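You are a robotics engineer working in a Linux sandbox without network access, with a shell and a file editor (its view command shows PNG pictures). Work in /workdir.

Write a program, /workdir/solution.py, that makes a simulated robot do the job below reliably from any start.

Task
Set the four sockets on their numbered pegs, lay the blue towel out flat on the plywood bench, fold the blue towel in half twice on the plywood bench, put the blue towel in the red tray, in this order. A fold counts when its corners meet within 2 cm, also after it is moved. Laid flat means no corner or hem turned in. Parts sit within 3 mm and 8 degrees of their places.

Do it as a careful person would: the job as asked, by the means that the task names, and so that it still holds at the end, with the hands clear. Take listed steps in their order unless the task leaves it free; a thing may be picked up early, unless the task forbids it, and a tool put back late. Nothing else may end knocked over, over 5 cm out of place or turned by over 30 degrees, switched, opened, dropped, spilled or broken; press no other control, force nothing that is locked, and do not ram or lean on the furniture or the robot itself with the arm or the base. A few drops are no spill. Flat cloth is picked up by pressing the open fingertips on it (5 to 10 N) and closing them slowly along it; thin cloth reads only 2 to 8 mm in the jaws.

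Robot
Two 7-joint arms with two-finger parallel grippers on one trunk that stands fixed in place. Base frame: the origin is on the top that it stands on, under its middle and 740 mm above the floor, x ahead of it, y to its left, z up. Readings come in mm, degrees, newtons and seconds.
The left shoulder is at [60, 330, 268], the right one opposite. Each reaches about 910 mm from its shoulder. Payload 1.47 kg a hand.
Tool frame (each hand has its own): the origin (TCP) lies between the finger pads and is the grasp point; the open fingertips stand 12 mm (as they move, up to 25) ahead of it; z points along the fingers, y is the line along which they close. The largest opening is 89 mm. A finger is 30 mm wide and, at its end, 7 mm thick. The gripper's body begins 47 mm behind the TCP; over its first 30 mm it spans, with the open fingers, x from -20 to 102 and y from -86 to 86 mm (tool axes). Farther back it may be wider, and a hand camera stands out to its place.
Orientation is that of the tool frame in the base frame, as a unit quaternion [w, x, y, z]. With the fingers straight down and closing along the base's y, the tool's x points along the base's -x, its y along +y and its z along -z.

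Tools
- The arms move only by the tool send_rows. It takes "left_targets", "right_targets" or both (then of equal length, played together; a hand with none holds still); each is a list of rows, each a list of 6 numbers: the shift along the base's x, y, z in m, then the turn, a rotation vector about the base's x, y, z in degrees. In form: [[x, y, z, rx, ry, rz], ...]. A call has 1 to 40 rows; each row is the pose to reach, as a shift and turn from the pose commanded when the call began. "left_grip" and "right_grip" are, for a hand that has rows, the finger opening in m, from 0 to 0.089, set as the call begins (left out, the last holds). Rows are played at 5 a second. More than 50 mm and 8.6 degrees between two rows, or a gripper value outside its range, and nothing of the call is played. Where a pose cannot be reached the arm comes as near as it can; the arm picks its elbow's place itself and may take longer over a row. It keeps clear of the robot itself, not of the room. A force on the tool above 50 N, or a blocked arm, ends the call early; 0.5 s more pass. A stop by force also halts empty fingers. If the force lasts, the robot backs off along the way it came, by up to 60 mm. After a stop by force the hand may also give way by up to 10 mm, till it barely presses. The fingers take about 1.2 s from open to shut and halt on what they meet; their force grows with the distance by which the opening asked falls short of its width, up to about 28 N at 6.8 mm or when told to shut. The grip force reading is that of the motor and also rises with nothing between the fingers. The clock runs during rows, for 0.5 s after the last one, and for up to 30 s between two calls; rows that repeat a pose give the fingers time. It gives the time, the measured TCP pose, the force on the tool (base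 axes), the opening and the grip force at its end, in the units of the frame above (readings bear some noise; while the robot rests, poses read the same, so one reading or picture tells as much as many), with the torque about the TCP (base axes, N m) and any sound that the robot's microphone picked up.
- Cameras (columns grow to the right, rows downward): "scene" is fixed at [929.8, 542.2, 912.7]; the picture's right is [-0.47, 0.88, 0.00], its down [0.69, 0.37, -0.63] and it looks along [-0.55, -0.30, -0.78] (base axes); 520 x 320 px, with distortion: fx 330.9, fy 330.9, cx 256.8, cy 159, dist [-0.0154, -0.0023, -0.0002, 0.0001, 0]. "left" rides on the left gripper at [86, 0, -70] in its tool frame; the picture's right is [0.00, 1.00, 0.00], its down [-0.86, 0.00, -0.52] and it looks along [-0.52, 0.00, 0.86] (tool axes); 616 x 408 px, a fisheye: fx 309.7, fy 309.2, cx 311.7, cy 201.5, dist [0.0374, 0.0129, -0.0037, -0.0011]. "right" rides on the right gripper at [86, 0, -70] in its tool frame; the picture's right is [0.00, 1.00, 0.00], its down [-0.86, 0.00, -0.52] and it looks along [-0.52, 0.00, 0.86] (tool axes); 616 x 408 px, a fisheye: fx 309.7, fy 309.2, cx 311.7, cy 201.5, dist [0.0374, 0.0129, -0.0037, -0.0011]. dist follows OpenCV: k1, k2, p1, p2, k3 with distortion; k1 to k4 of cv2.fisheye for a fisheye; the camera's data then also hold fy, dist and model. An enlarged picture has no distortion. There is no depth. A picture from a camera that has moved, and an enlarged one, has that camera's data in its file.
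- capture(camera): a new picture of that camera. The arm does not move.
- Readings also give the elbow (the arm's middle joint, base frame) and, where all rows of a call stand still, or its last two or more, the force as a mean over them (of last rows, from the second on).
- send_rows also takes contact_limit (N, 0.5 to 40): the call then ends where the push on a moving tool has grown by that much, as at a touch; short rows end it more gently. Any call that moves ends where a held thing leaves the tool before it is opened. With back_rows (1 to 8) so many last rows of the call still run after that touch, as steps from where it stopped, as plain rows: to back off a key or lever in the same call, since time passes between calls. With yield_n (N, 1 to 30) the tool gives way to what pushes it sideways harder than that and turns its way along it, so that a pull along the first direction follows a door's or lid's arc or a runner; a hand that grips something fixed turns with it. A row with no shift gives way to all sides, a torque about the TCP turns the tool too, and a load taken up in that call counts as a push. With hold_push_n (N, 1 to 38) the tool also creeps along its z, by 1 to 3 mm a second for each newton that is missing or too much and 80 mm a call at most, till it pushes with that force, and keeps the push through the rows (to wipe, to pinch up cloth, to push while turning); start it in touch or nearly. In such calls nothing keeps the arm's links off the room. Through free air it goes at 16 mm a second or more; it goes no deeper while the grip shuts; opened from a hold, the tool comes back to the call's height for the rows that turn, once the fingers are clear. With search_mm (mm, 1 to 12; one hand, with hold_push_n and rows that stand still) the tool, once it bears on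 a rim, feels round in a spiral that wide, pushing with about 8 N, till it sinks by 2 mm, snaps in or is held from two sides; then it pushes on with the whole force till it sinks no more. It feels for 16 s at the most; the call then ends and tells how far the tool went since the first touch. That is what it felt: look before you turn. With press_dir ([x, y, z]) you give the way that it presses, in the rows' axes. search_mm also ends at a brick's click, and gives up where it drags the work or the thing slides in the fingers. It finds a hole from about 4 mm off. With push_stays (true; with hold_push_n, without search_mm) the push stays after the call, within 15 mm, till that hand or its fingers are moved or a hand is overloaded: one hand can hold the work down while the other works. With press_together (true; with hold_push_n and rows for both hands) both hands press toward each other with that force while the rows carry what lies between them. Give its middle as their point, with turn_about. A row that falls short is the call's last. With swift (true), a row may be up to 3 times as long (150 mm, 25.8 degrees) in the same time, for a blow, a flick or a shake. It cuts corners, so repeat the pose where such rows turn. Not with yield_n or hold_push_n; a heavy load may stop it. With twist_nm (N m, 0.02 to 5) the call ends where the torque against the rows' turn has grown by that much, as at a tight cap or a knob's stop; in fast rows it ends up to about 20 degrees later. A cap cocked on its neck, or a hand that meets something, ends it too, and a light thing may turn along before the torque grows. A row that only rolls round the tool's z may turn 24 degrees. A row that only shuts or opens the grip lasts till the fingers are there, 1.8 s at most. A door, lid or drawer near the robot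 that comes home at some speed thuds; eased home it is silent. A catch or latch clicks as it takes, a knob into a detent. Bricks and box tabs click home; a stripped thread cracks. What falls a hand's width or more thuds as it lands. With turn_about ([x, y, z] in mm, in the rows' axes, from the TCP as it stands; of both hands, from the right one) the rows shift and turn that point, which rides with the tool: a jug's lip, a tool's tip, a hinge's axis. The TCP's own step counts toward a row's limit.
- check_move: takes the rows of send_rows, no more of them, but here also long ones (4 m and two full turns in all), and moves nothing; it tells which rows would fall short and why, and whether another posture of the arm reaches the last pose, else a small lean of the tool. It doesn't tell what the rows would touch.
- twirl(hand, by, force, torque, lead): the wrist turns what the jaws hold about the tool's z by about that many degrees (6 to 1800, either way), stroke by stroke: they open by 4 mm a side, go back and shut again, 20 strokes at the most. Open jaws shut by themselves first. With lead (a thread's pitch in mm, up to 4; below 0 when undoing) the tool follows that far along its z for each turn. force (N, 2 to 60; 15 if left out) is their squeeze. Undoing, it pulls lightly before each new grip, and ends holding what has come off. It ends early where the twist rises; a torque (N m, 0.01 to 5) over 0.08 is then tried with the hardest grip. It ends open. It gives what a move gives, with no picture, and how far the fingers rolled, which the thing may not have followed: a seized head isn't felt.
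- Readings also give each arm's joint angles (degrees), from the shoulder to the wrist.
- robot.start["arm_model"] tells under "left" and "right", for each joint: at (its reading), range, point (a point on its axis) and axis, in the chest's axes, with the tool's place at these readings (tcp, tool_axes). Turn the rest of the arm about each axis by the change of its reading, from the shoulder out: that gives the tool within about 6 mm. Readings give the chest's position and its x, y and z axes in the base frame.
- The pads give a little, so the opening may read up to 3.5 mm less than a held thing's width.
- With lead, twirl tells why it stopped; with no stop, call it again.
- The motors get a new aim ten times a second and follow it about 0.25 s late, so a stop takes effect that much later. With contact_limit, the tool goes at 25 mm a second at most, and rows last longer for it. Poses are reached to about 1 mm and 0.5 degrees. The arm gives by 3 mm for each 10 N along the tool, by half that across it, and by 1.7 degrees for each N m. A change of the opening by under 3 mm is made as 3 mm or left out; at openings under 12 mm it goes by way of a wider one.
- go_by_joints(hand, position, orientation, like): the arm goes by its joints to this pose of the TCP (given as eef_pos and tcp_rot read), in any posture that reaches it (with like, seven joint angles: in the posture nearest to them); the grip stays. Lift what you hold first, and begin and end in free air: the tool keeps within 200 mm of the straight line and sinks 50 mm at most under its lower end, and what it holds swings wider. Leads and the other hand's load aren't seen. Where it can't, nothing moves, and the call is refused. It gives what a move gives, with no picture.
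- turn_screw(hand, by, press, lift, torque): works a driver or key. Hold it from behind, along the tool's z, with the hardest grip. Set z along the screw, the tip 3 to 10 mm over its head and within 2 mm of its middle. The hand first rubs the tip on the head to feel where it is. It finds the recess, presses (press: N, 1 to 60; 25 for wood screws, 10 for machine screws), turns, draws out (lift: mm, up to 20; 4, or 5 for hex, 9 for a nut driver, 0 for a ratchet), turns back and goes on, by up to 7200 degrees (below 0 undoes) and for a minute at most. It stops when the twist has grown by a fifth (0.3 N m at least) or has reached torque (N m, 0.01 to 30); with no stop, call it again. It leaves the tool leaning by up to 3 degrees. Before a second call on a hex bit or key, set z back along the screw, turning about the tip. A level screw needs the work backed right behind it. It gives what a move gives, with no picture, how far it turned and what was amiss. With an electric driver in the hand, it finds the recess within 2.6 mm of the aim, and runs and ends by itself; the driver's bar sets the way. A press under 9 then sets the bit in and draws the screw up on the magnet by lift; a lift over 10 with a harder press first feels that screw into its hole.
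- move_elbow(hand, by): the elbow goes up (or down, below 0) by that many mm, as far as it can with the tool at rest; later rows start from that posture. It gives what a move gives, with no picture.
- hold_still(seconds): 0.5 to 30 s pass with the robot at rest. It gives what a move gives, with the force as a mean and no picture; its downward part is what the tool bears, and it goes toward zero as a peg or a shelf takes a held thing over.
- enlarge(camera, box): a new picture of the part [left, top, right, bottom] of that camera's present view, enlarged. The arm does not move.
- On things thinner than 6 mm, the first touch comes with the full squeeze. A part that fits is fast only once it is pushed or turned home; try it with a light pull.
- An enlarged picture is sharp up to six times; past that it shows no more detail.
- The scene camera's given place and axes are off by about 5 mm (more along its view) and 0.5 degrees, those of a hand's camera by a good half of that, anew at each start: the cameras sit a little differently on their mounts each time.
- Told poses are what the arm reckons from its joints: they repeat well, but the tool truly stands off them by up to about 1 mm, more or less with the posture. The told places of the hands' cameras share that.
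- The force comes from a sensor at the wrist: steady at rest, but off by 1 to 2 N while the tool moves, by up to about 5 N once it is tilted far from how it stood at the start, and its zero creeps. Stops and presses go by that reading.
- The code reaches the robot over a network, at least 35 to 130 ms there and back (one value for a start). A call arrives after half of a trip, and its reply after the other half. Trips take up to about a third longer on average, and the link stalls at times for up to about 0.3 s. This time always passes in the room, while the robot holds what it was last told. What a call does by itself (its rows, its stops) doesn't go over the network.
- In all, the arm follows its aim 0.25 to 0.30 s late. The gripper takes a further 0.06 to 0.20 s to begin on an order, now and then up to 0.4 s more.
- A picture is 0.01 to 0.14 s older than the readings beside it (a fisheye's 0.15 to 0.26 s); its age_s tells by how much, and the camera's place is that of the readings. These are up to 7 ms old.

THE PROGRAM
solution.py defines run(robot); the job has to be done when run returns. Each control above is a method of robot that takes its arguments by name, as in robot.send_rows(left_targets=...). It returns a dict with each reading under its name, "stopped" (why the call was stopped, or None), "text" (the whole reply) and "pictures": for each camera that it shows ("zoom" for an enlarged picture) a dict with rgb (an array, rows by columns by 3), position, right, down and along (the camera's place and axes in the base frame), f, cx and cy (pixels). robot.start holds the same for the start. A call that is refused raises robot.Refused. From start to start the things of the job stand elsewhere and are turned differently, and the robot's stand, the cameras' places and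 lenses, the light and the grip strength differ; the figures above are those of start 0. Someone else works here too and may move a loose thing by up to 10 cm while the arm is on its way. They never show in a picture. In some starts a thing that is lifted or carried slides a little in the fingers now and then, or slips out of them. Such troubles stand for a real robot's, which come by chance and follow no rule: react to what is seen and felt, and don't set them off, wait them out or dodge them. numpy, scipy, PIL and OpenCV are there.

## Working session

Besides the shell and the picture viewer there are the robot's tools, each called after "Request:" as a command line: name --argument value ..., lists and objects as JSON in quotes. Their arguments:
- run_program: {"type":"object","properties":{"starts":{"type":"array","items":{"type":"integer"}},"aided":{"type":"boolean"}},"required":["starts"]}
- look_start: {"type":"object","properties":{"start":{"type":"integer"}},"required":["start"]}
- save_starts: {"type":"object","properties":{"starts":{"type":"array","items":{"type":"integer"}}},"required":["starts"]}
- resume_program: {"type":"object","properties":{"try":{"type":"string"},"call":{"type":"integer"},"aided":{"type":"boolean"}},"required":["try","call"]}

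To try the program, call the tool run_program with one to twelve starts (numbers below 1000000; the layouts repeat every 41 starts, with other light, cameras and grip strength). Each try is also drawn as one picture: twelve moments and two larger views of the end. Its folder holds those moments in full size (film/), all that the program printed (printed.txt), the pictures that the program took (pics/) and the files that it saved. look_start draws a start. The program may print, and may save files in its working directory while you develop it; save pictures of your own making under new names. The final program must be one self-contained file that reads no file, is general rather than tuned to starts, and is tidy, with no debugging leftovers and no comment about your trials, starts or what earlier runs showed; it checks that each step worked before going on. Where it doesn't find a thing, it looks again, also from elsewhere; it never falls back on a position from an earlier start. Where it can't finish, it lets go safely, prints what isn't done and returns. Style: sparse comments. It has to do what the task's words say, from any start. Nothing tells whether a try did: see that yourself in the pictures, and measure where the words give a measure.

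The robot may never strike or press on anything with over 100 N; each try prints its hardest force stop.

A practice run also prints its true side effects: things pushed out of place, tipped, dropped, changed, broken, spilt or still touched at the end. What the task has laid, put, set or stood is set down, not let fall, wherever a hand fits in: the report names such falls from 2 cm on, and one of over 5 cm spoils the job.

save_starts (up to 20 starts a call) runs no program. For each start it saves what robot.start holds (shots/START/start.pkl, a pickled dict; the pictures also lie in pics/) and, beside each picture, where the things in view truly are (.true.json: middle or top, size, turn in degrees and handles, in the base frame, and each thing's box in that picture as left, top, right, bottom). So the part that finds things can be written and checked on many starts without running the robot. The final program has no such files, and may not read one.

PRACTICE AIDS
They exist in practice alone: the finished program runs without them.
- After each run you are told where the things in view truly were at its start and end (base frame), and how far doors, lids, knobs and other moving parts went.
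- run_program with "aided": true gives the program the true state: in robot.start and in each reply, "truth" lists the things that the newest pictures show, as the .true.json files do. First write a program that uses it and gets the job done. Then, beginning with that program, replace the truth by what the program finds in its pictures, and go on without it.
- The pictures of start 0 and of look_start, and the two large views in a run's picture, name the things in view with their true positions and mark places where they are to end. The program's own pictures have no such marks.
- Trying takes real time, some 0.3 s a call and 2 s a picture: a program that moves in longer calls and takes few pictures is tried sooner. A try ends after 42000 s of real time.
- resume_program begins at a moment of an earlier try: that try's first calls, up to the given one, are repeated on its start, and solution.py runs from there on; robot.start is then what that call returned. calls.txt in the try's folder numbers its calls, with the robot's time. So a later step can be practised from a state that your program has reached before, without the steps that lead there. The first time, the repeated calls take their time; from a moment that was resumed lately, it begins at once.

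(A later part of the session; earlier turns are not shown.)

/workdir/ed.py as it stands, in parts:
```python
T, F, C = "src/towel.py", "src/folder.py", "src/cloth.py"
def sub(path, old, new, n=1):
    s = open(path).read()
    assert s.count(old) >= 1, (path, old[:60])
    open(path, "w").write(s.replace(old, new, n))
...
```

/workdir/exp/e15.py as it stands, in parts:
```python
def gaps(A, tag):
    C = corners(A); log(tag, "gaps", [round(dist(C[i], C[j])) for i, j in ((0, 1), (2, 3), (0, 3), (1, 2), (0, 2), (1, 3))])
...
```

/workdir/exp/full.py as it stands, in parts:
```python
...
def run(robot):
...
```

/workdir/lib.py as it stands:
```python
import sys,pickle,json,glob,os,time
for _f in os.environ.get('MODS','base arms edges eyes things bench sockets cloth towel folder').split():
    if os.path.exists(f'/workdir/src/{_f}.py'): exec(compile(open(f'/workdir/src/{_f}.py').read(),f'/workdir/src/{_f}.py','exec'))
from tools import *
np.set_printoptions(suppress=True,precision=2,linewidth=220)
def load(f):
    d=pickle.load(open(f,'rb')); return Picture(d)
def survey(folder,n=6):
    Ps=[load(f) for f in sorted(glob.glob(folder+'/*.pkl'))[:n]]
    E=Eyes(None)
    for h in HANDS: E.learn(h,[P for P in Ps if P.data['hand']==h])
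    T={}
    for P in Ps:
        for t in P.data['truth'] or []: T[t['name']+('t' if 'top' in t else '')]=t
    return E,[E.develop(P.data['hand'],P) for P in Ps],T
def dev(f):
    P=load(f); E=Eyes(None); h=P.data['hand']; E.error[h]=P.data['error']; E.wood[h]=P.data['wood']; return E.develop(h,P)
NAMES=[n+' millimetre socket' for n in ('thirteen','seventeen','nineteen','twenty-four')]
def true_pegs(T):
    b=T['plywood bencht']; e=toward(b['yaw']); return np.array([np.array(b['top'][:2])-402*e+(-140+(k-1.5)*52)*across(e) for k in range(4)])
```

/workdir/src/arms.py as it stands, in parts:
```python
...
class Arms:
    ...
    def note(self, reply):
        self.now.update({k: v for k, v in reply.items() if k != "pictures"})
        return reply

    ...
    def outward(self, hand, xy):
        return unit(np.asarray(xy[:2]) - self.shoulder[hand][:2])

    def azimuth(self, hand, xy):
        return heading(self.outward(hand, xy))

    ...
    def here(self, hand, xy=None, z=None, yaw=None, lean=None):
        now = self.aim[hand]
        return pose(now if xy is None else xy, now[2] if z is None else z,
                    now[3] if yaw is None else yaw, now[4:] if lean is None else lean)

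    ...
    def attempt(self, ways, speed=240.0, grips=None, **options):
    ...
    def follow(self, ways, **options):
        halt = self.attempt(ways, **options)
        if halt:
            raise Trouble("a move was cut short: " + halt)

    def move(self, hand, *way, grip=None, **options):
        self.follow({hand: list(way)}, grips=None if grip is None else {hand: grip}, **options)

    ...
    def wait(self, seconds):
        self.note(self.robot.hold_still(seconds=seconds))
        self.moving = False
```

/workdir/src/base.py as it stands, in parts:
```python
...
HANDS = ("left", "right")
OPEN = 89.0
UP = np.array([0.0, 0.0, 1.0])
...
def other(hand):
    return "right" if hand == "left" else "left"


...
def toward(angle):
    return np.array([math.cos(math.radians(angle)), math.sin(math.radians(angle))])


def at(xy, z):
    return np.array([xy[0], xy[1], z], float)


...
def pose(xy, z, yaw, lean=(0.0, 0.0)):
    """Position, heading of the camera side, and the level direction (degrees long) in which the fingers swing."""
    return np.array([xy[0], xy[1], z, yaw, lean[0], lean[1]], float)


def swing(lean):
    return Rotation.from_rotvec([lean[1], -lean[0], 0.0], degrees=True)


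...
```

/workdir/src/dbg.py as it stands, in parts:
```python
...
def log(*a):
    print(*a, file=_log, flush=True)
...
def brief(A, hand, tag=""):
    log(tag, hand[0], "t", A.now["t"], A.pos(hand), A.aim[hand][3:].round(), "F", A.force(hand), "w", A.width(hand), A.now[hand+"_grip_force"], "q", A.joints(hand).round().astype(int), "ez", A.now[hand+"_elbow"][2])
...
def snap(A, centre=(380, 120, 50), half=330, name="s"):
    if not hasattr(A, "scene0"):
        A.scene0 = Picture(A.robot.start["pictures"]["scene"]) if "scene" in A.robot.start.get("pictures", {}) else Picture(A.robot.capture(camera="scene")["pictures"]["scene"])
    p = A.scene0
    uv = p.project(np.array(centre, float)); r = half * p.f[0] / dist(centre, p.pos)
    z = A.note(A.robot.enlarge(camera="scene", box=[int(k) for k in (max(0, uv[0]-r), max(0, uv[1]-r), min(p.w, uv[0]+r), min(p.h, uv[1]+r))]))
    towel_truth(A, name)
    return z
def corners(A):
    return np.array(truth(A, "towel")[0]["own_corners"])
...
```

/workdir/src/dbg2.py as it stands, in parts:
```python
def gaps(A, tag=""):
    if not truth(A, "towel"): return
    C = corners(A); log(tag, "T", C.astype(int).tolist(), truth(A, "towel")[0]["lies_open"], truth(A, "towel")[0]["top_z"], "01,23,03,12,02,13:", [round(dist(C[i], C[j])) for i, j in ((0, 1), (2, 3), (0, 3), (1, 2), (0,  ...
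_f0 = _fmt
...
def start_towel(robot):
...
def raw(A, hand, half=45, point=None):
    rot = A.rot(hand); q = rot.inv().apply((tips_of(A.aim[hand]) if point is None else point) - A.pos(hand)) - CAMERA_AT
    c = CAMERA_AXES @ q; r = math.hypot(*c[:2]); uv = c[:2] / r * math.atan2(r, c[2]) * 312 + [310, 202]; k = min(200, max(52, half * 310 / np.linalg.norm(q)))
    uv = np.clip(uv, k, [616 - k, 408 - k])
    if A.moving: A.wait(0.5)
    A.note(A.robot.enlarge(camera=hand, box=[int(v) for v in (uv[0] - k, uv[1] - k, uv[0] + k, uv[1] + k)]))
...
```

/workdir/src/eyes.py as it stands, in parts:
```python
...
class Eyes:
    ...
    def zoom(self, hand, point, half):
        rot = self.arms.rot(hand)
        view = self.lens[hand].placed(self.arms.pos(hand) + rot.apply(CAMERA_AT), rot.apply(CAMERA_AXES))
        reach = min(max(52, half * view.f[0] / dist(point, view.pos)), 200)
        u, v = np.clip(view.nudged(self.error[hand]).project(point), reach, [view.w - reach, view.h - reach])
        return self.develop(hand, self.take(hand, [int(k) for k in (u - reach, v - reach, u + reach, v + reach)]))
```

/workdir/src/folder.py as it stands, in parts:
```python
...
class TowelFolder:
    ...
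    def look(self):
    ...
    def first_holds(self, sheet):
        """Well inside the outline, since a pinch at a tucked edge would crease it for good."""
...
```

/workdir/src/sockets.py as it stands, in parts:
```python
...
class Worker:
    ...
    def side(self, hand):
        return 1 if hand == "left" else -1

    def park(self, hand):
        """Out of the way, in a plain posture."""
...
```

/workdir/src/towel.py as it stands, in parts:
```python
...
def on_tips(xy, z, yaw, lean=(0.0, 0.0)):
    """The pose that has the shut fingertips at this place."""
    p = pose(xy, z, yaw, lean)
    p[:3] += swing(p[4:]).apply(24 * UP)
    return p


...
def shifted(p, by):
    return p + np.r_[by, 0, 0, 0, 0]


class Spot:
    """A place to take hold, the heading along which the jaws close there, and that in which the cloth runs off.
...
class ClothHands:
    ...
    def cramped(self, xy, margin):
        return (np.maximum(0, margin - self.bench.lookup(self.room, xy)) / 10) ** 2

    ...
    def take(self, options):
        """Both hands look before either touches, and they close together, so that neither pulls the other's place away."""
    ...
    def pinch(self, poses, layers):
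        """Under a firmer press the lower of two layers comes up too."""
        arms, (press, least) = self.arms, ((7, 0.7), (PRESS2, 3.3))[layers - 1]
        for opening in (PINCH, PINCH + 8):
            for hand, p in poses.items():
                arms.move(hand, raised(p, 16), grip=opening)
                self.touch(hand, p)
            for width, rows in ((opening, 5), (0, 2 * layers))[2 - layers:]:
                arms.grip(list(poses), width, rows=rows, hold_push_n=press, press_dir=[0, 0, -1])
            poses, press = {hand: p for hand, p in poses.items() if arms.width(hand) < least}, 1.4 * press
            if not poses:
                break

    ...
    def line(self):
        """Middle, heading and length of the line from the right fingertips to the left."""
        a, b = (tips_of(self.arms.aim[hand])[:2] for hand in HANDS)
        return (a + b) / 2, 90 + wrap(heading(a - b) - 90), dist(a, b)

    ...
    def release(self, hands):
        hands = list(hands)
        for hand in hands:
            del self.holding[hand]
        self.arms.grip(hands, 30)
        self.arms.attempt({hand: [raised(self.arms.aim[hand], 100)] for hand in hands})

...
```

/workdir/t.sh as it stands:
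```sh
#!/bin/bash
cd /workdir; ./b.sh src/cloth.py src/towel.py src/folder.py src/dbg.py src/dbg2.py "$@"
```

```bash
cd /workdir && cat looks.py; cat tmp/cz.py; cat tmp/pk.py; which gcc g++ clang cc; python3 -c "import numba" ; python3 -c "import mujoco"; H=200 python3 looks.py 4 081_0:27 081_1:27 081_3:36 081_38:27 081_12:27 081_13:27 081_2:27 081_21:34 081_26:27 081_6:39 081_7:29 065_17:26
```

```text
import sys,re,os
from lib import *
# looks.py run... : top-down rectified views at every LOOK
ims=[];lab=[]
for d in sys.argv[2:]:
    d,_,sel=d.partition(':'); d=d if d.startswith('runs') else 'runs/'+d.replace('_','_start')
    for n in (sel.split(',') if sel else re.findall(r'#(\d+)\] LOOK',open(d+'/log.txt').read())):
        P=dev(glob.glob(f'{d}/{int(n):03d}_*.pkl')[0]); t=[t for t in P.data['truth'] or [] if 'towel' in t['name']]
        m=np.argwhere(clothy(P)[:240]&(P.light[:240,:,2]>70))[:,::-1]
        c=np.mean(t[0]['own_corners'],0)[:2] if t else P.on_plane(np.median(m,0),0)[:2]
        H=float(os.environ.get('H',310)); G=Grid(c,H,H/248); im=bgr(P.sample(G.points(2),P.rgb))
        for k,q in enumerate(t[0]['own_corners'] if t else []):
            u=G.cells(q).round().astype(int); cv2.circle(im,tuple(u.tolist()),3,(0,255,255),1)
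        im=np.ascontiguousarray(im[::-1])
        for k,q in enumerate(t[0]['own_corners'] if t else []):
            u=G.cells(q).round().astype(int); cv2.putText(im,str(k),(int(u[0])+6,int(im.shape[0]-u[1])),0,0.6,(0,255,255),1)
        ims.append(im); lab.append(d.split('_start')[1]+' #'+n)
cols=int(sys.argv[1]); mont(ims,'tmp/m.png',cols,min(400,1600//cols),lab)
import sys,re,os; sys.path.insert(0,'/workdir')
from lib import *
# cz.py cols run:n:corners ... : close-ups of corners in overhead looks
ims=[];lab=[]; H=float(os.environ.get('H',70))
for spec in sys.argv[2:]:
    d,n,ks=spec.split(':'); d='runs/'+d.replace('_','_start')
    P=dev(glob.glob(f'{d}/{int(n):03d}_*.pkl')[0]); t=[t for t in P.data['truth'] or [] if 'towel' in t['name']]
    for k in ks:
        q=t[0]['own_corners'][int(k)]; G=Grid(q[:2],H,H/100); im=np.ascontiguousarray(bgr(P.sample(G.points(2),P.rgb))[::-1]); im=cv2.convertScaleAbs(im,alpha=1.5)
        cv2.circle(im,(100,100),2,(0,255,255),1); ims.append(im); lab.append(f"{d.split('_start')[1]} #{n} c{k} z{q[2]:.0f}")
cols=int(sys.argv[1]); mont(ims,'tmp/m.png',cols,1600//cols,lab)
import sys,re,os; sys.path.insert(0,'/workdir')
from lib import *
# pk.py cols run[:n,n] ... : peeks, top-down, with true corners
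ims=[];lab=[]; H=float(os.environ.get('H',200)); N=int(os.environ.get('N',99))
for spec in sys.argv[2:]:
    d,_,sel=spec.partition(':'); d='runs/'+d.replace('_','_start')
    for n in (sel.split(',') if sel else re.findall(r'#(\d+) cpu[\d.]+\] peek',open(d+'/log.txt').read())[:N]):
        P=dev(glob.glob(f'{d}/{int(n):03d}_*.pkl')[0]); t=[t for t in P.data['truth'] or [] if 'towel' in t['name']]
        G=Grid(P.data['tcp'][:2],H,H/160); im=bgr(P.sample(G.points(2),P.rgb))
        im=np.ascontiguousarray(im[::-1])
        for k,q in enumerate(t[0]['own_corners'] if t else []):
            u=G.cells(q).round().astype(int); u=(int(u[0]),int(im.shape[0]-u[1])); cv2.circle(im,u,3,(0,255,255),1); cv2.putText(im,f"{k} z{q[2]:.0f}",(u[0]+6,u[1]),0,0.5,(0,255,255),1)
        ims.append(im); lab.append(d.split('_start')[1]+' #'+n)
cols=int(sys.argv[1]); mont(ims,'tmp/m.png',cols,1600//cols,lab)which: no gcc in (/usr/local/sbin:/usr/local/bin:/usr/sbin:/usr/bin:/sbin:/bin)
which: no g++ in (/usr/local/sbin:/usr/local/bin:/usr/sbin:/usr/bin:/sbin:/bin)
which: no clang in (/usr/local/sbin:/usr/local/bin:/usr/sbin:/usr/bin:/sbin:/bin)
which: no cc in (/usr/local/sbin:/usr/local/bin:/usr/sbin:/usr/bin:/sbin:/bin)
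Traceback (most recent call last):
  File "<string>", line 1, in <module>
    import numba
ModuleNotFoundError: No module named 'numba'
```

View /workdir/tmp/m.png

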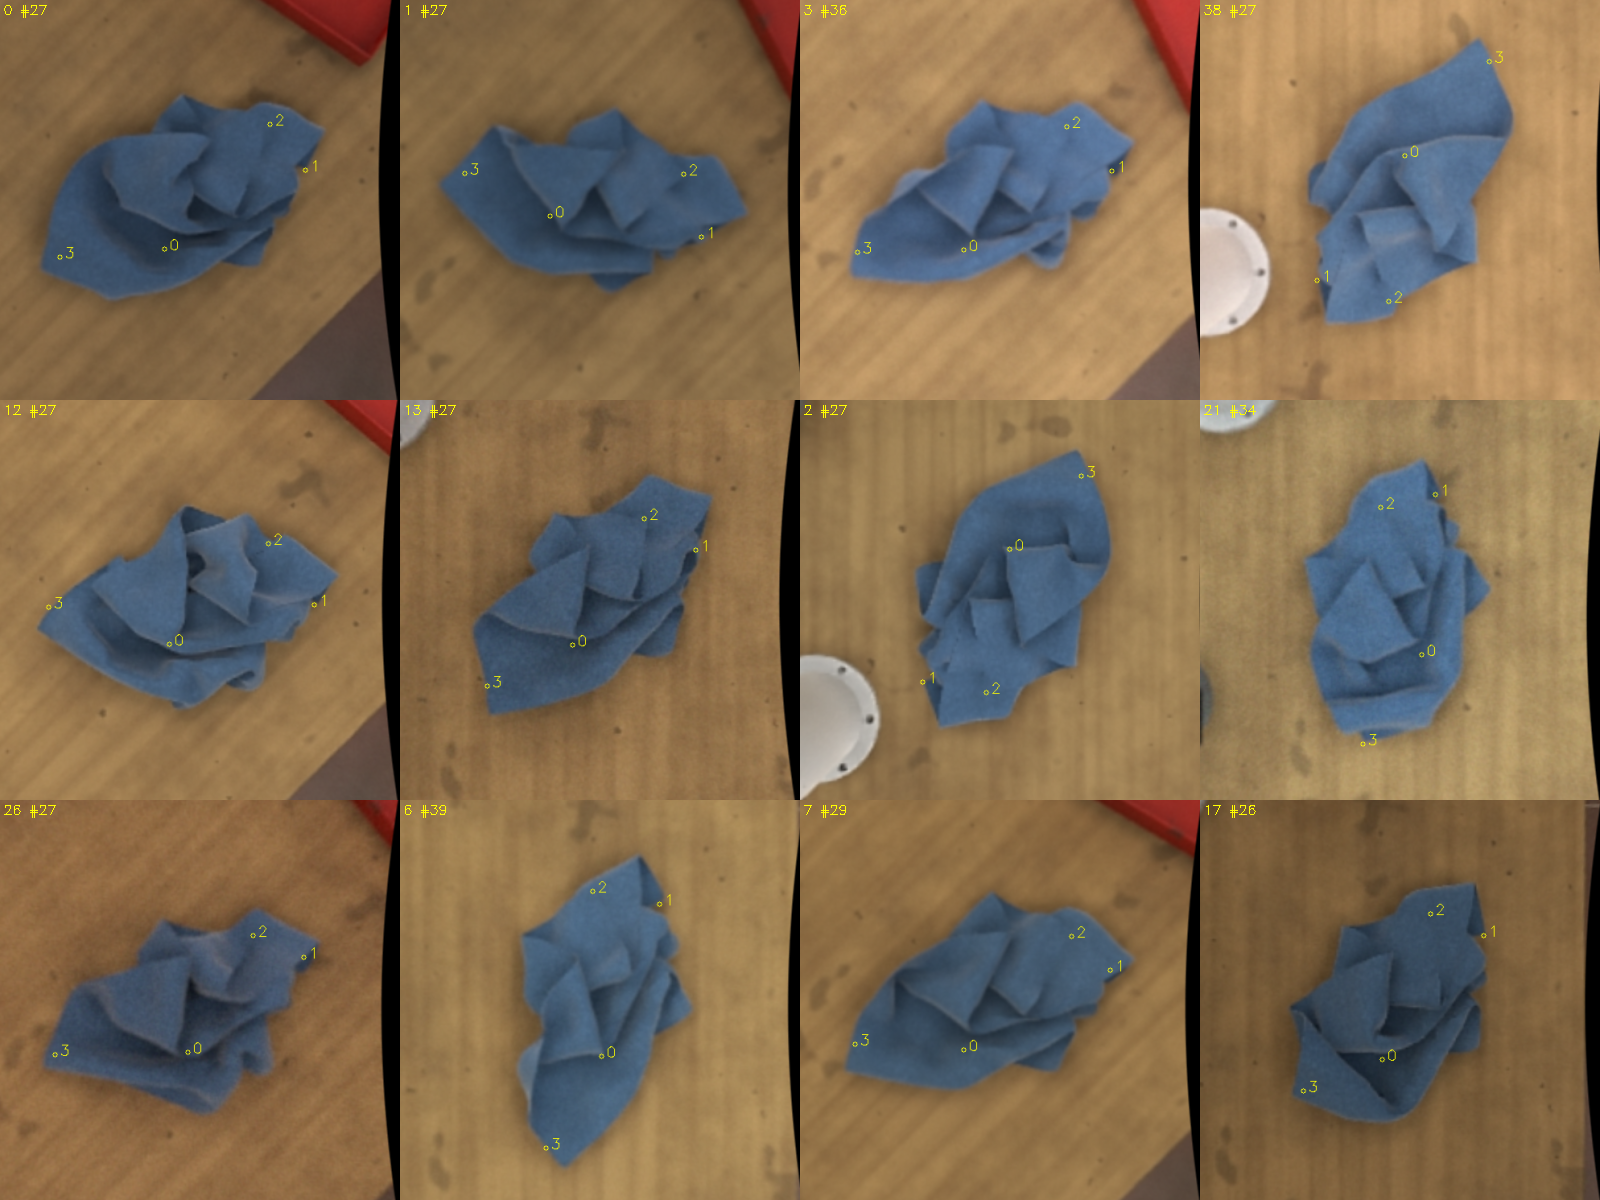

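```bash
cd /workdir && python3 -c "import mujoco; print(mujoco.__version__)"; python3 -m pip list 2>/dev/null | head -60; lscpu | grep -E "Model name|MHz|Flags" | cut -c1-200
```

```text
3.10.0bash: lscpu: command not found
```

```bash
cd /workdir && grep -h -B1 "HANG" runs/081_*/log.txt | grep HANG | cut -c1-170 | sed 's/01,23,03,12,02,13://' | head -40; cat tools.py | head -30; python3 - <<'E'
import glob,re,json,subprocess
fs=[]
for d in sorted(glob.glob('runs/081_*')):
    n=open(d+'/log.txt').read().count('HANG')
    z=sorted(glob.glob(d+'/pics/*zoom.png'),key=lambda f:int(re.search(r'(\d+)_zoom',f)[1]))
    fs+=z[len(z)-n:] if n else []
print(len(fs))
subprocess.run(['python3','tools.py','tmp/m.png','6','266']+fs[:24])
E
```

```text
   HANG T [[445, -136, 83], [337, -156, 104], [298, -92, 30], [369, -154, 195]] 0.12 300.0  [112, 190, 137, 105, 162, 96]
   HANG T [[419, -195, 81], [173, 45, 246], [232, -85, 69], [467, -313, 241]] 0.31 296.0  [381, 370, 205, 227, 217, 463]
   HANG T [[398, 206, 85], [369, 542, 239], [336, 410, 84], [349, 82, 239]] 0.31 293.0  [371, 363, 204, 206, 213, 460]
   HANG T [[483, -121, 150], [520, 139, 208], [480, 85, 46], [491, -248, 255]] 0.16 324.0  [269, 393, 165, 175, 231, 391]
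   HANG T [[529, -285, 132], [334, -29, 254], [412, -134, 93], [572, -458, 271]] 0.28 308.0  [344, 403, 226, 207, 195, 491]
   HANG T [[398, 445, 89], [327, 56, 210], [402, 90, 143], [446, 464, 234]] 0.24 296.0  [414, 387, 154, 106, 359, 426]
   HANG T [[464, -411, 245], [309, -116, 109], [283, 2, 259], [471, -270, 75]] 0.22 300.0  [360, 378, 221, 193, 451, 226]
   HANG T [[171, 60, 246], [411, -239, 82], [452, -266, 283], [242, -71, 108]] 0.15 292.0  [417, 336, 203, 207, 432, 240]
   HANG T [[384, 131, 159], [399, 494, 244], [357, 431, 61], [267, 89, 206]] 0.26 296.0  [373, 382, 133, 198, 317, 428]
   HANG T [[498, -480, 257], [343, -216, 75], [271, -92, 270], [411, -297, 207]] 0.23 292.0  [356, 256, 209, 242, 450, 169]
   HANG T [[366, -11, 306], [252, -321, 141], [275, -380, 291], [306, 0, 146]] 0.19 311.0  [369, 408, 171, 163, 380, 326]
   HANG T [[416, 421, 243], [332, 147, 64], [295, 9, 247], [390, 327, 76]] 0.14 298.0  [338, 373, 193, 232, 429, 189]
   HANG T [[471, -304, 275], [255, -100, 23], [112, 28, 205], [338, -192, 95]] 0.14 294.0  [390, 334, 250, 264, 494, 143]
   HANG T [[451, -291, 283], [220, 24, 268], [187, 55, 190], [419, -255, 43]] 0.18 306.0  [391, 414, 245, 90, 445, 410]
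   HANG T [[342, 129, 299], [380, 492, 245], [451, 517, 196], [363, 202, 47]] 0.17 303.0  [369, 359, 263, 90, 416, 352]
   HANG T [[455, -316, 315], [187, -77, 100], [111, 45, 276], [334, -207, 84]] 0.2 315.0  [419, 387, 283, 227, 500, 197]
import cv2, numpy as np, glob, pickle, sys, os
def mont(ims, out, cols=3, size=None, labels=None):
    ims=[cv2.imread(i) if isinstance(i,str) else i for i in ims]
    ims=[cv2.cvtColor(i,cv2.COLOR_GRAY2BGR) if i.ndim==2 else i for i in ims]
    if size: ims=[cv2.resize(i,None,fx=size/max(i.shape[:2]),fy=size/max(i.shape[:2]),interpolation=cv2.INTER_AREA if size<max(i.shape[:2]) else cv2.INTER_CUBIC) for i in ims]
    H=max(i.shape[0] for i in ims); W=max(i.shape[1] for i in ims)
    rows=(len(ims)+cols-1)//cols
    M=np.zeros((rows*H,cols*W,3),np.uint8)
    for k,i in enumerate(ims):
        i=np.ascontiguousarray(i).copy()
        if labels: cv2.putText(i,str(labels[k]),(3,14),0,0.45,(0,255,255),1)
        M[k//cols*H:k//cols*H+i.shape[0],k%cols*W:k%cols*W+i.shape[1]]=i
    cv2.imwrite(out,M)
def bgr(rgb): return np.ascontiguousarray(rgb[...,::-1])
if __name__=='__main__':
    out,cols,size=sys.argv[1],int(sys.argv[2]),int(sys.argv[3])
    mont(sys.argv[4:],out,cols,size,[os.path.basename(f)[:-4] for f in sys.argv[4:]])
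16
```

View /workdir/tmp/m.png

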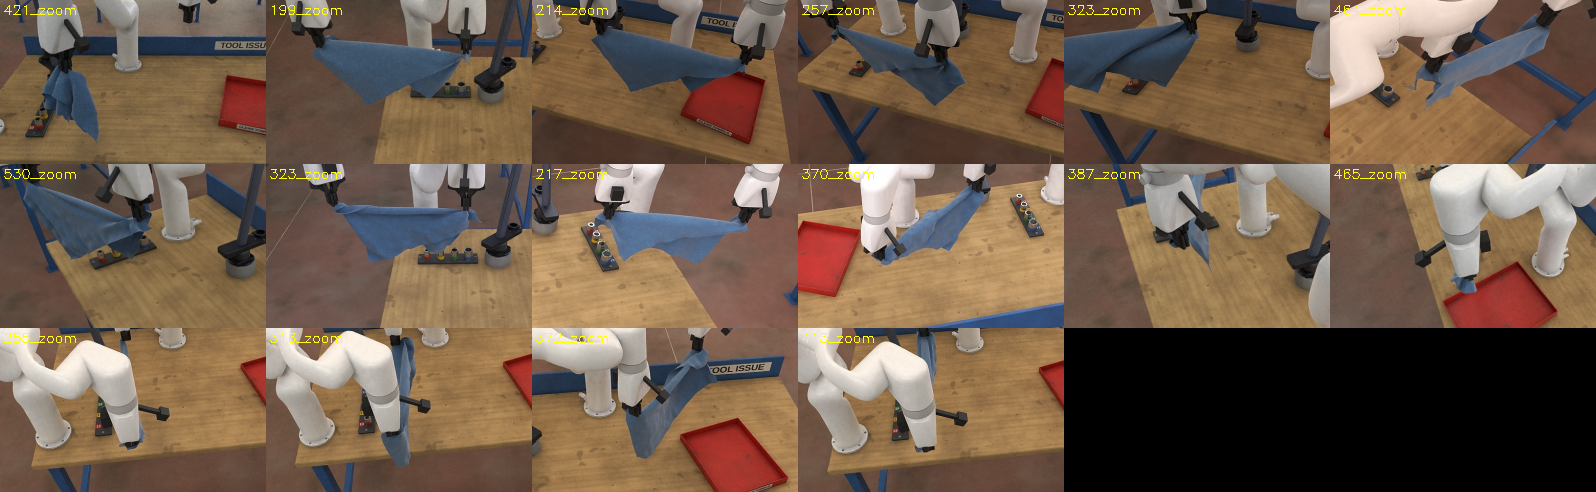

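```bash
cd /workdir && cat src/eyes.py; sed -n 1,8p src/sockets.py; cat lib.py | head -30; cat b.sh; python3 - <<'E'
import pickle,glob,numpy as np
for s in (0,1,3,7,12,26,6,13,17,21,30,2,38):
    try: d=pickle.load(open(f'shots/{s}/start.pkl','rb'))
    except Exception as e: print(s,'-'); continue
    import json
    T=json.load(open(glob.glob(f'shots/{s}/pics/*scene*.true.json')[0])); T=T if isinstance(T,list) else list(T.values())[0]
    p=d['pictures']['scene']; print(s,np.round(p['position']),np.round(p['along'],2),p['rgb'].shape,round(p['f']),[(t['name'],t.get('top') or t.get('middle'),t.get('size'),t.get('yaw')) for t in T if 'bench' in t['name']])
E
```

```text
CAMERA_AT = np.array([86.3, 0.0, -69.1])
CAMERA_AXES = np.array([[0.0, 1.0, 0.0], [-0.8559, 0.0, -0.5172], [-0.5172, 0.0, 0.8559]])
# Outline of an open finger as the hand's camera sees it: from, to, inward (tool axes).
FINGER_EDGES = (((-11.2, 44.4, 11.3), (9.7, 44.4, 11.3), (0, 0, -1)),
                ((-14.2, 44.4, 8.3), (-14.2, 44.4, -18.7), (1, 0, 0)),
                ((16.4, 47.5, 9.8), (16.4, 49.5, 9.8), (0, 0, -1)),
                ((16.4, 50.9, 7.8), (16.4, 50.9, -0.2), (0, -1, 0)))


def tint(rgb):
    """Red and blue against green, on a log scale, so that shade drops out."""
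    logs = np.log(np.asarray(rgb, np.float32) + 6)
    return logs[..., ::2] - logs[..., 1:2]


def wood_colour(pictures):
    """The commonest yellowish colour of the top that the robot stands on."""
    spots = Grid((150, 0), (130, 260), 6).points()
    pixels = np.concatenate([p.sample(spots, cv2.blur(p.rgb, (3, 3)))[p.shows(spots)] for p in pictures])
    pixels = pixels[(pixels.max(1) > 50) & (tint(pixels)[:, 1] < -0.2)]
    tints = tint(pixels)
    middle = np.median(tints, 0)
    for radius in (0.15, 0.1, 0.08):
        near = np.linalg.norm(tints - middle, axis=1) < radius
        middle = np.median(tints[near], 0)
    return np.median(pixels[near], 0)


def mount_error(pictures):
    """How the camera sits on its mount, from the outline of the open fingers."""
    view = pictures[0].placed(CAMERA_AT, CAMERA_AXES)
    image = -60 * np.log(np.mean([p.rgb.max(2) for p in pictures], 0).astype(np.float32) + 10)
    points, along, inward = [], [], []
    for mirror, (a, b, into) in itertools.product(np.array([[1.0, 1, 1], [1, -1, 1]]), FINGER_EDGES):
        points += list(np.linspace(a, b, 7) * mirror)
        along += [unit(np.subtract(b, a)) * mirror] * 7
        inward += [into * mirror] * 7
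    points, along, inward = map(np.array, (points, along, inward))
    error = np.zeros(4)
    for span in (8, 6, 3, 1.5, 1):
        found, normal, step = edge_hits(view.nudged(error), image, points, along, inward, span)

        def misfit(e):
            return ((view.nudged(e).project(points) - found) * normal).sum(1) * (step > 2)

        error = optimize.least_squares(misfit, error, loss="cauchy", f_scale=max(span / 3, 0.4)).x
    return error


class Eyes:
    """Pictures from the hands, with the mount corrected and the colours taken relative to the plywood."""

    def __init__(self, arms):
        self.arms = arms
        self.error, self.wood, self.lens = {}, {}, {}

    def take(self, hand, box=None):
        if self.arms.moving:
            self.arms.wait(0.5)
        robot = self.arms.robot
        reply = robot.capture(camera=hand) if box is None else robot.enlarge(camera=hand, box=box)
        return Picture(self.arms.note(reply)["pictures"][hand if box is None else "zoom"])

    def learn(self, hand, pictures):
        self.error[hand] = mount_error(pictures)
        self.wood[hand] = wood_colour(pictures)
        self.lens[hand] = pictures[0]

    def learn_scene(self):
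        self.error["scene"], self.wood["scene"] = np.zeros(4), wood_colour([self.take("scene")])

    def develop(self, hand, picture):
        picture = picture.nudged(self.error[hand])
        smooth = cv2.GaussianBlur(picture.rgb.astype(np.float32), (0, 0), 0.7)
        picture.light = picture.rgb * (100 / self.wood[hand]).astype(np.float32)
        picture.tint = tint(smooth) - tint(self.wood[hand])
        return picture

    def look(self, hand):
        return self.develop(hand, self.take(hand))

    def zoom(self, hand, point, half):
        rot = self.arms.rot(hand)
        view = self.lens[hand].placed(self.arms.pos(hand) + rot.apply(CAMERA_AT), rot.apply(CAMERA_AXES))
        reach = min(max(52, half * view.f[0] / dist(point, view.pos)), 200)
        u, v = np.clip(view.nudged(self.error[hand]).project(point), reach, [view.w - reach, view.h - reach])
        return self.develop(hand, self.take(hand, [int(k) for k in (u - reach, v - reach, u + reach, v + reach)]))
TRAVEL = 170.0
GRIP_Z = 36.0
PITCHES = (0, -12, -24, -34, 14)
# Where a hand stands (x, y, z, yaw) to see the bench; the right hand's is the mirror image.
VIEWS = ((330, 520, 400, -90), (480, 220, 360, 0), (330, 260, 400, 90))
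MORE_VIEWS = ((420, 200, 260, -70), (300, 150, 230, 0), (520, 330, 300, 50), (240, 570, 260, 90))


import sys,pickle,json,glob,os,time
for _f in os.environ.get('MODS','base arms edges eyes things bench sockets cloth towel folder').split():
    if os.path.exists(f'/workdir/src/{_f}.py'): exec(compile(open(f'/workdir/src/{_f}.py').read(),f'/workdir/src/{_f}.py','exec'))
from tools import *
np.set_printoptions(suppress=True,precision=2,linewidth=220)
def load(f):
    d=pickle.load(open(f,'rb')); return Picture(d)
def survey(folder,n=6):
    Ps=[load(f) for f in sorted(glob.glob(folder+'/*.pkl'))[:n]]
    E=Eyes(None)
    for h in HANDS: E.learn(h,[P for P in Ps if P.data['hand']==h])
    T={}
    for P in Ps:
        for t in P.data['truth'] or []: T[t['name']+('t' if 'top' in t else '')]=t
    return E,[E.develop(P.data['hand'],P) for P in Ps],T
def dev(f):
    P=load(f); E=Eyes(None); h=P.data['hand']; E.error[h]=P.data['error']; E.wood[h]=P.data['wood']; return E.develop(h,P)
NAMES=[n+' millimetre socket' for n in ('thirteen','seventeen','nineteen','twenty-four')]
def true_pegs(T):
    b=T['plywood bencht']; e=toward(b['yaw']); return np.array([np.array(b['top'][:2])-402*e+(-140+(k-1.5)*52)*across(e) for k in range(4)])
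#!/bin/bash
cd /workdir; ./mk.sh src/base.py src/arms.py src/edges.py src/eyes.py src/things.py src/bench.py src/sockets.py "$@"Traceback (most recent call last):
  File "<stdin>", line 7, in <module>
TypeError: 'float' object is not iterable
```

```bash
cd /workdir && ls shots | wc -l; ls shots/0 shots/0/pics; head -c 600 shots/0/pics/*scene*.true.json; grep -n "def woody" -A22 src/*.py | cut -d- -f3-; python3 - <<'E'
import pickle,glob,numpy as np,json,subprocess
S=(0,1,3,7,12,26,6,13,17,21,2,38)
subprocess.run(['python3','tools.py','tmp/m.png','4','400']+[glob.glob(f'shots/{s}/pics/*scene.png')[0] for s in S])
E
```

```text
45
shots/0:
pics
start.pkl

shots/0/pics:
000_left.json
000_left.png
000_left.true.json
000_right.json
000_right.png
000_right.true.json
000_scene.json
000_scene.png
000_scene.true.json
{"time_s": 0.0, "things": [{"name": "thirteen millimetre socket", "centre": [221.0, 5.0, 19.0], "size": [23.0, 23.0, 38.0], "yaw": 171.0, "tilt": 0, "foot_top_z": [0.0, 38.0], "box": [215, 120, 222, 132]}, {"name": "seventeen millimetre socket", "centre": [188.0, -43.0, 19.0], "size": [25.0, 25.0, 38.0], "yaw": -121.0, "tilt": 0, "foot_top_z": [0.0, 38.0], "box": [209, 111, 216, 123]}, {"name": "nineteen millimetre socket", "centre": [294.0, -32.0, 19.0], "size": [28.0, 28.0, 38.0], "yaw": 137.0, "tilt": 0, "foot_top_z": [0.0, 38.0], "box": [195, 129, 204, 142]}, {"name": "twenty-four millimetsrc/things.py:19:def woody(picture):
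    return (np.linalg.norm(picture.tint, axis=2) < 0.16) & (picture.light[..., 1] > 25)


def clothy(picture):
    a, b = picture.tint[..., 0], picture.tint[..., 1]
    return (b - a > 0.72) & (a < -0.2) & (b + 0.5 * a < 0.5) & (picture.light[..., 2] > 40)


def marks(picture, k, z):
    """Small patches of the k-th colour: where each lies at height z, its area, and its pixels."""
    count, labels = cv2.connectedComponents(cv2.dilate(dyed(picture, k).astype(np.uint8), np.ones((3, 3))))
    labels *= dyed(picture, k)
    found = []
    for label, box in enumerate(ndimage.find_objects(labels), 1):
        pixels = np.argwhere(labels[box] == label)[:, ::-1] + [box[1].start, box[0].start]
        place = picture.on_plane(pixels.mean(0), z)
        scale = dist(place, picture.pos) / picture.f[0]
        if len(pixels) >= 4 and scale * picture.f[0] < 900 and 8 < scale * (np.ptp(pixels, axis=0).max() + 1) < 55:
            found.append((place[:2], len(pixels) * scale ** 2, pixels))
    return found
```

View /workdir/tmp/m.png

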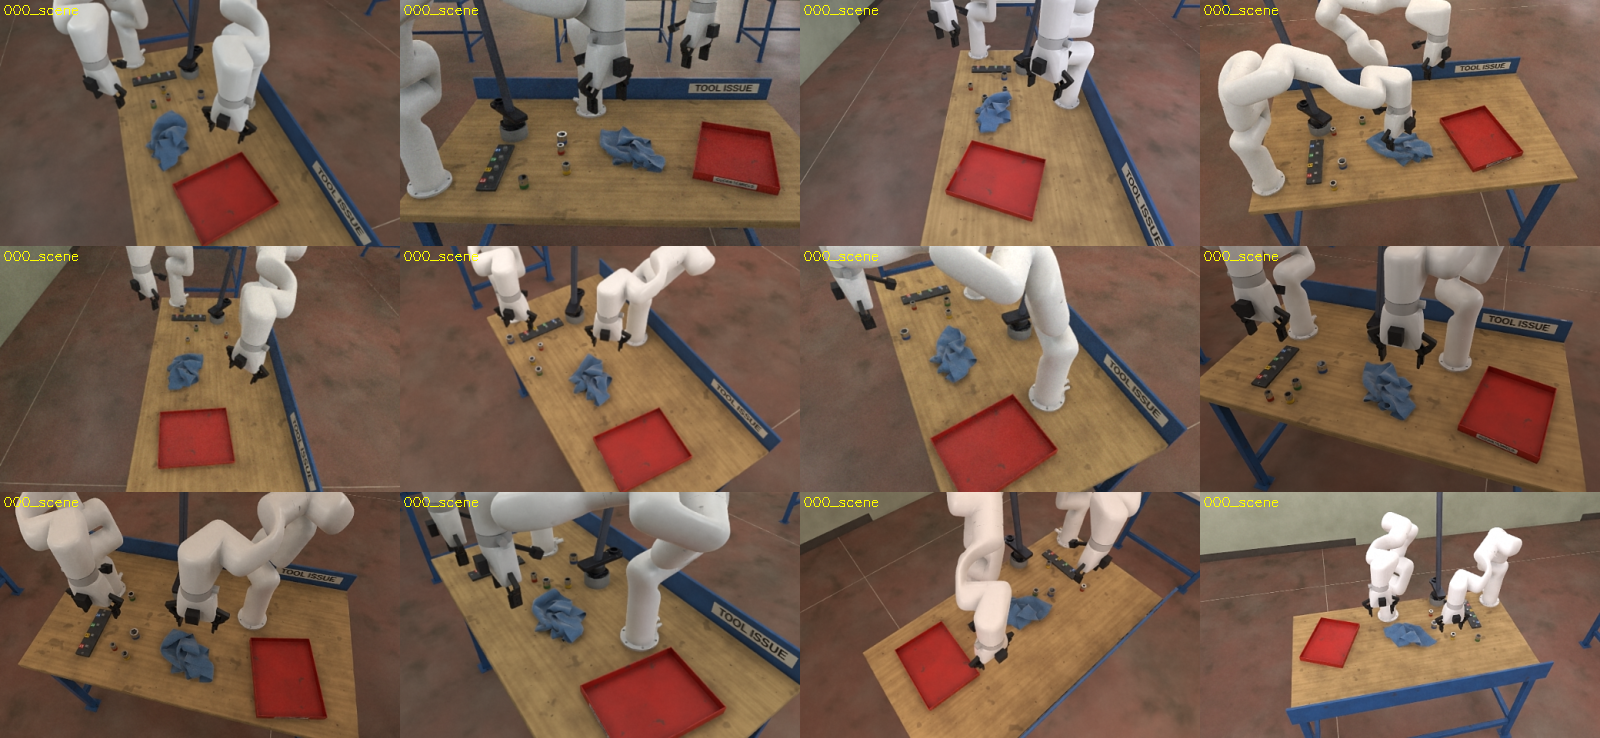

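```bash
mkdir -p /workdir/sim && cd /workdir/sim && cat > cl.py <<'E'
import mujoco, numpy as np, time, cv2
from scipy.spatial.transform import Rotation as R
NX,NY=23,15
def make(young=3e4, thick=1.2e-3, mass=0.04, dt=0.002, extra="", selfc="auto"):
    xml=f"""<mujoco><option timestep="{dt}" solver="CG" iterations="40" tolerance="1e-6" integrator="implicitfast" viscosity="0.0" jacobian="sparse"/><size memory="200M"/>
    <worldbody><geom type="plane" size="2 2 .1" friction="0.6"/>
    <flexcomp name="c" type="grid" count="{NX} {NY} 1" spacing="{.45/(NX-1)} {.292/(NY-1)} .02" pos="0 0 0.002" radius="0.0012" mass="{mass}" dim="2">
    <edge equality="true" solref="0.004 1" solimp="0.98 0.999 0.001"/><elasticity young="{young}" poisson="0" thickness="{thick}" elastic2d="bend" damping="0"/>
    <contact selfcollide="{selfc}" condim="3" friction="0.6" solref="0.004 1" solimp="0.98 0.999 0.001"/></flexcomp>{extra}
    </worldbody></mujoco>"""
    m=mujoco.MjModel.from_xml_string(xml); m.dof_damping[:]=mass/NX/NY*3
    return m,mujoco.MjData(m)
if __name__=="__main__":
    m,d=make(); t=time.time()
    for i in range(200): mujoco.mj_step(m,d)
    print(time.time()-t, d.ncon, d.nefc, m.nv)
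E
python3 cl.py
```

```text
0.5887811183929443 50 1160 1035
```

```bash
cd /workdir/sim && cat >> cl.py <<'E'
class Sim:
    def __init__(s,**k):
        s.m,s.d=make(**k); mujoco.mj_forward(s.m,s.d); s.X0=s.d.flexvert_xpos.copy(); s.n=len(s.X0)
        s.uv=(s.X0[:,:2]-s.X0[:,:2].min(0))*1000; s.tri=s.m.flex_elem.reshape(-1,3); s.grips={}
        s.C=[int(np.argmin(np.linalg.norm(s.uv-c,axis=1))) for c in ((0,0),(450,0),(450,292),(0,292))]
    @property
    def X(s): return (s.X0+s.d.qpos[:3*s.n].reshape(-1,3))*1000
    def setX(s,X): s.d.qpos[:3*s.n]=(X/1000-s.X0).ravel(); s.d.qvel[:]=0
    def grip(s,name,uv,r):
        ids=np.flatnonzero(np.linalg.norm(s.uv-uv,axis=1)<r); p=s.X[ids].mean(0)
        s.grips[name]=dict(ids=ids,loc=s.X[ids]-p,p=p,r=R.identity()); s.m.dof_armature[:3*s.n].reshape(-1,3)[ids]=10; return p
    def free(s,name): s.m.dof_armature[:3*s.n].reshape(-1,3)[s.grips.pop(name)['ids']]=0
    def go(s,T,each=None,**goal):
        dt=s.m.opt.timestep; N=int(T/dt); st={k:(g['p'],g['r']) for k,g in s.grips.items()}
        for i in range(N):
            u=(i+1)/N; u=u*u*(3-2*u); X=s.X
            for k,g in s.grips.items():
                if k in goal:
                    p,r=goal[k]; g['p']=st[k][0]+u*(np.array(p)-st[k][0]); g['r']=R.from_rotvec(u*(r*st[k][1].inv()).as_rotvec())*st[k][1]
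                s.d.qvel[:3*s.n].reshape(-1,3)[g['ids']]=(g['p']+g['r'].apply(g['loc'])-X[g['ids']])/1000/dt*0.5
            if each: each(u)
            mujoco.mj_step(s.m,s.d)
    def view(s,az,el=0,c=None,size=(200,400),scale=0.65,X=None):
        X=s.X if X is None else X; c=(X.min(0)+X.max(0))/2 if c is None else c
        a,e=np.radians([az,el]); f=-np.array([np.cos(a)*np.cos(e),np.sin(a)*np.cos(e),np.sin(e)]); r=np.array([-np.sin(a),np.cos(a),0]); dn=np.cross(f,r)
        P=((X-c)@np.array([r,dn]).T*scale+np.array(size)/2); im=np.full((size[1],size[0],3),235,np.uint8)
        T=X[s.tri]; n=np.cross(T[:,1]-T[:,0],T[:,2]-T[:,0]); n/=np.linalg.norm(n,axis=1)[:,None]
        for i in np.argsort(-T.mean(1)@f):
            k=n[i]@f; col=np.array((200,120,60) if k>0 else (120,170,60))*(0.45+0.55*abs(k))
            cv2.fillConvexPoly(im,(P[s.tri[i]]*8).astype(np.int32),col.tolist(),cv2.LINE_AA,3)
        for k,i in enumerate(s.C): cv2.circle(im,tuple(P[i].astype(int).tolist()),2,(0,0,255),-1); cv2.putText(im,str(k),tuple((P[i]+3).astype(int).tolist()),0,0.4,(0,0,255))
        return im
def sheet(rows,out='/workdir/tmp/m.png'): cv2.imwrite(out,np.vstack([np.hstack(r) for r in rows]))
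E
cat > h1.py <<'E'
from cl import *
from multiprocessing import Pool
def one(y):
    s=Sim(young=y); p=s.grip('a',(0,0),45)
    s.go(2.5,a=((0,0,650),R.from_rotvec(np.radians(90)*np.array([-.707,.707,0])))); s.go(2)
    print(y,s.X[s.C].round().tolist())
    return [s.view(a) for a in (45,135,225)]+[s.view(45,-89)]
with Pool(2) as P: r=P.map(one,(3e3,1e4,3e4,1e5))
sheet([r[0]+r[1],r[2]+r[3]])
E
time python3 h1.py
```

```text
3000.0 [[1.0, -1.0, 665.0], [19.0, -60.0, 229.0], [64.0, 7.0, 137.0], [3.0, 22.0, 391.0]]
30000.0 [[2.0, -1.0, 666.0], [-28.0, 15.0, 231.0], [46.0, 21.0, 133.0], [17.0, -13.0, 395.0]]
100000.0 [[1.0, -1.0, 665.0], [45.0, 32.0, 232.0], [-8.0, -13.0, 132.0], [9.0, 1.0, 394.0]]
10000.0 [[102787.0, 104152.0, -46505.0], [-10181.0, 97163.0, -143.0], [8896.0, 36529.0, -21521.0], [-23755.0, 3233.0, -17664.0]]WARNING: Nan, Inf or huge value in QACC at DOF 25. The simulation is unstable. Time = 1.6140.


real	3m10.030s
user	3m22.203s
sys	0m0.182s
```

View /workdir/tmp/m.png

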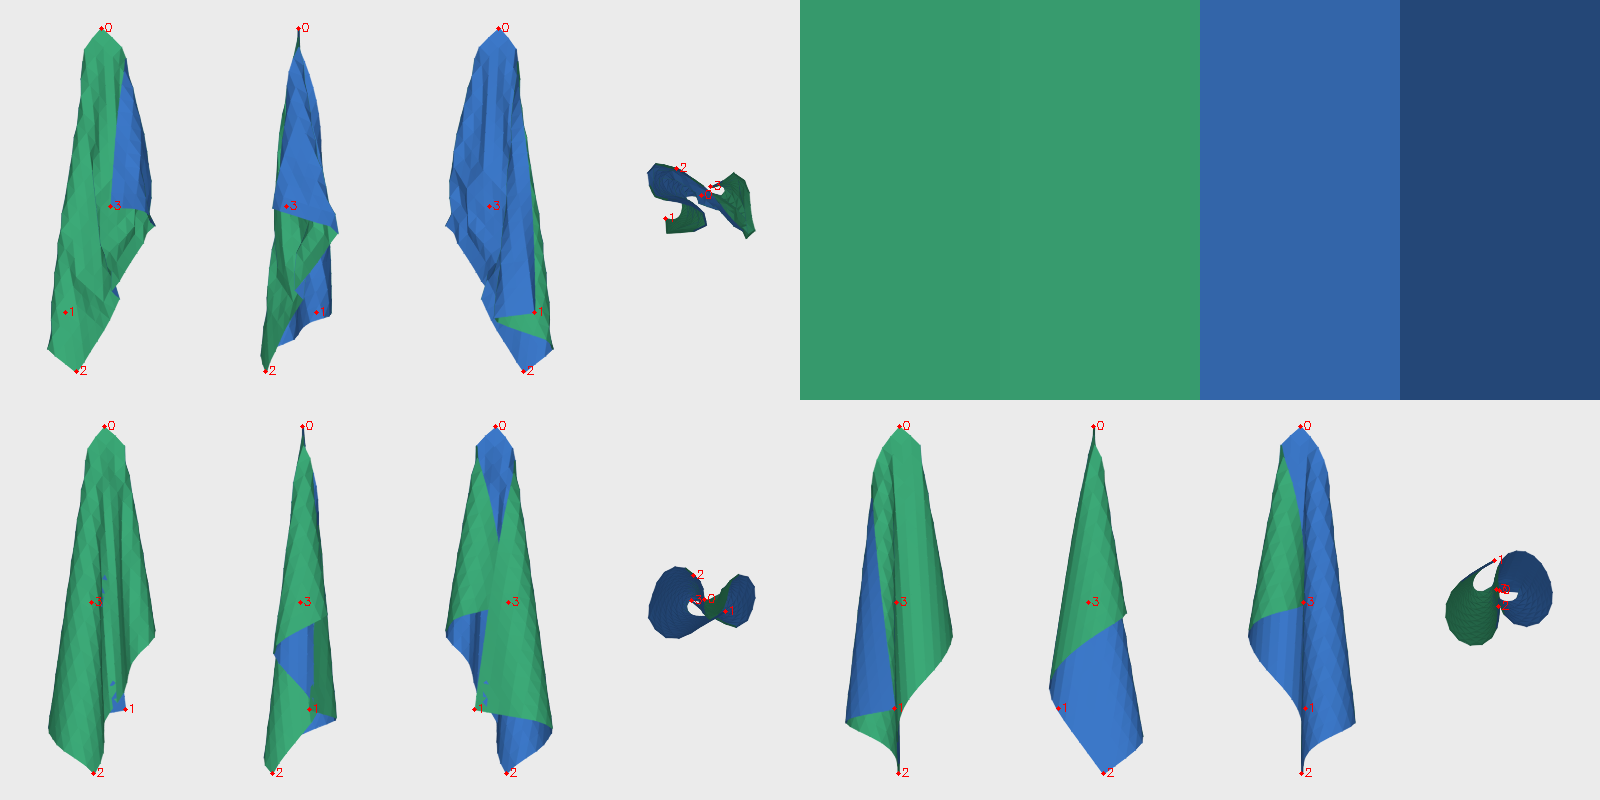

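```bash
cd /workdir && cp src/towel.py old/towel4.py && cp src/folder.py old/folder4.py && cat ed.py && python3 - <<'E'
from ed import *
sub(T,"for width, rows in ((opening, 5), (0, 2 * layers))[2 - layers:]:","for width, rows in ((opening, 1 + 2 * layers), (0, 2 * layers)):")
E
cat > exp/e50.py <<'E'
def low(hand, tip, yaw, lean=110, back=0, up=0):
    yaw = yaw * (1 if hand == "left" else -1)
    p = pose(tip, tip[2] + up, yaw, -lean * toward(yaw))
    p[:3] += swing(p[4:]).apply(back * UP)
    return p
def high(A, hand, xy, z):
    return on_tips(xy, z, A.azimuth(hand, xy), 75 * A.outward(hand, xy))
def lowest(A):
    A.note(A.robot.capture(camera="scene")); C = corners(A); return C[np.argmin(C[:, 2])].astype(float)
def catch(F, hand):
    A = F.arms; s = F.worker.side(hand)
    tip = lowest(A)
    for yaw in (90, 60, 30):
        A.move(hand, low(hand, at(tip[:2] + 130 * toward(s * yaw), tip[2]), yaw, 60, 0, 70), grip=OPEN); brief(A, hand, "view")
        F.eyes.look(hand); gaps(A)
    tip = lowest(A)
    A.move(hand, low(hand, tip, 55, 110, 90, 18), grip=60); brief(A, hand, "pre")
    A.move(hand, low(hand, tip, 55, 110, 5, 18), speed=100); brief(A, hand, "at")
    F.eyes.look(hand); gaps(A)
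    A.grip(hand, 0); A.wait(0.5); brief(A, hand, "shut")
    raw(A, hand, 60); snap(A, tip + [0, 0, 150], 300)
def run(robot):
    F = start_towel(robot); H, A, W = F.hands, F.arms, F.worker
    try:
        hand, = H.take(F.first_holds(F.look()))
        cells = H.cells; xy = cells[np.argmin(H.cramped(cells, 220) + (cells[:, 1] / 15) ** 2 + ((cells[:, 0] - 290) / 15) ** 2)]; log("spot", xy, H.centre)
        A.move(hand, A.here(hand, z=250), high(A, hand, xy, 680), speed=200); brief(A, hand, "high"); A.wait(1)
        b = other(hand); s = W.side(b)
        catch(F, b)
        A.follow({b: [pose(xy + [0, s * 100], 330, s * 90)], hand: [pose(xy - [0, s * 130], 360, -s * 30)]}, speed=200); brief(A, b, "level"); snap(A, at(xy, 250), 300)
        H.holding[b] = Spot(xy, 0); H.release([hand]); W.park(hand)
        A.move(b, high(A, b, xy, 790), speed=200); brief(A, b, "high"); A.wait(1)
        catch(F, hand)
        A.follow({b: [pose(xy + [0, s * 200], 520, 0, 40 * toward(-s * 30)), pose(xy + [0, s * 220], 340, s * 90)], hand: [low(hand, at(xy - [0, s * 130], 300), 70, 55), pose(xy - [0, s * 220], 340, -s * 90)]}, speed=200)
        H.holding[hand] = Spot(xy, 0); snap(A, at(xy, 250), 350)
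        A.attempt({h: [shifted(A.aim[h], [0, W.side(h) * 45])] for h in HANDS}, contact_limit=2.2); log("span", H.line())
        snap(A, at(xy, 250), 350); gaps(A)
    except Trouble as e:
        log("TROUBLE", e)
E
./t.sh exp/e50.py
```

```text
T, F, C = "src/towel.py", "src/folder.py", "src/cloth.py"
def sub(path, old, new, n=1):
    s = open(path).read()
    assert s.count(old) >= 1, (path, old[:60])
    open(path, "w").write(s.replace(old, new, n))
def cut(path, start, end, new=""):
    s = open(path).read(); i = s.index(start); j = s.index(end, i + 1) if end else len(s)
    open(path, "w").write(s[:i] + new + s[j:])
```

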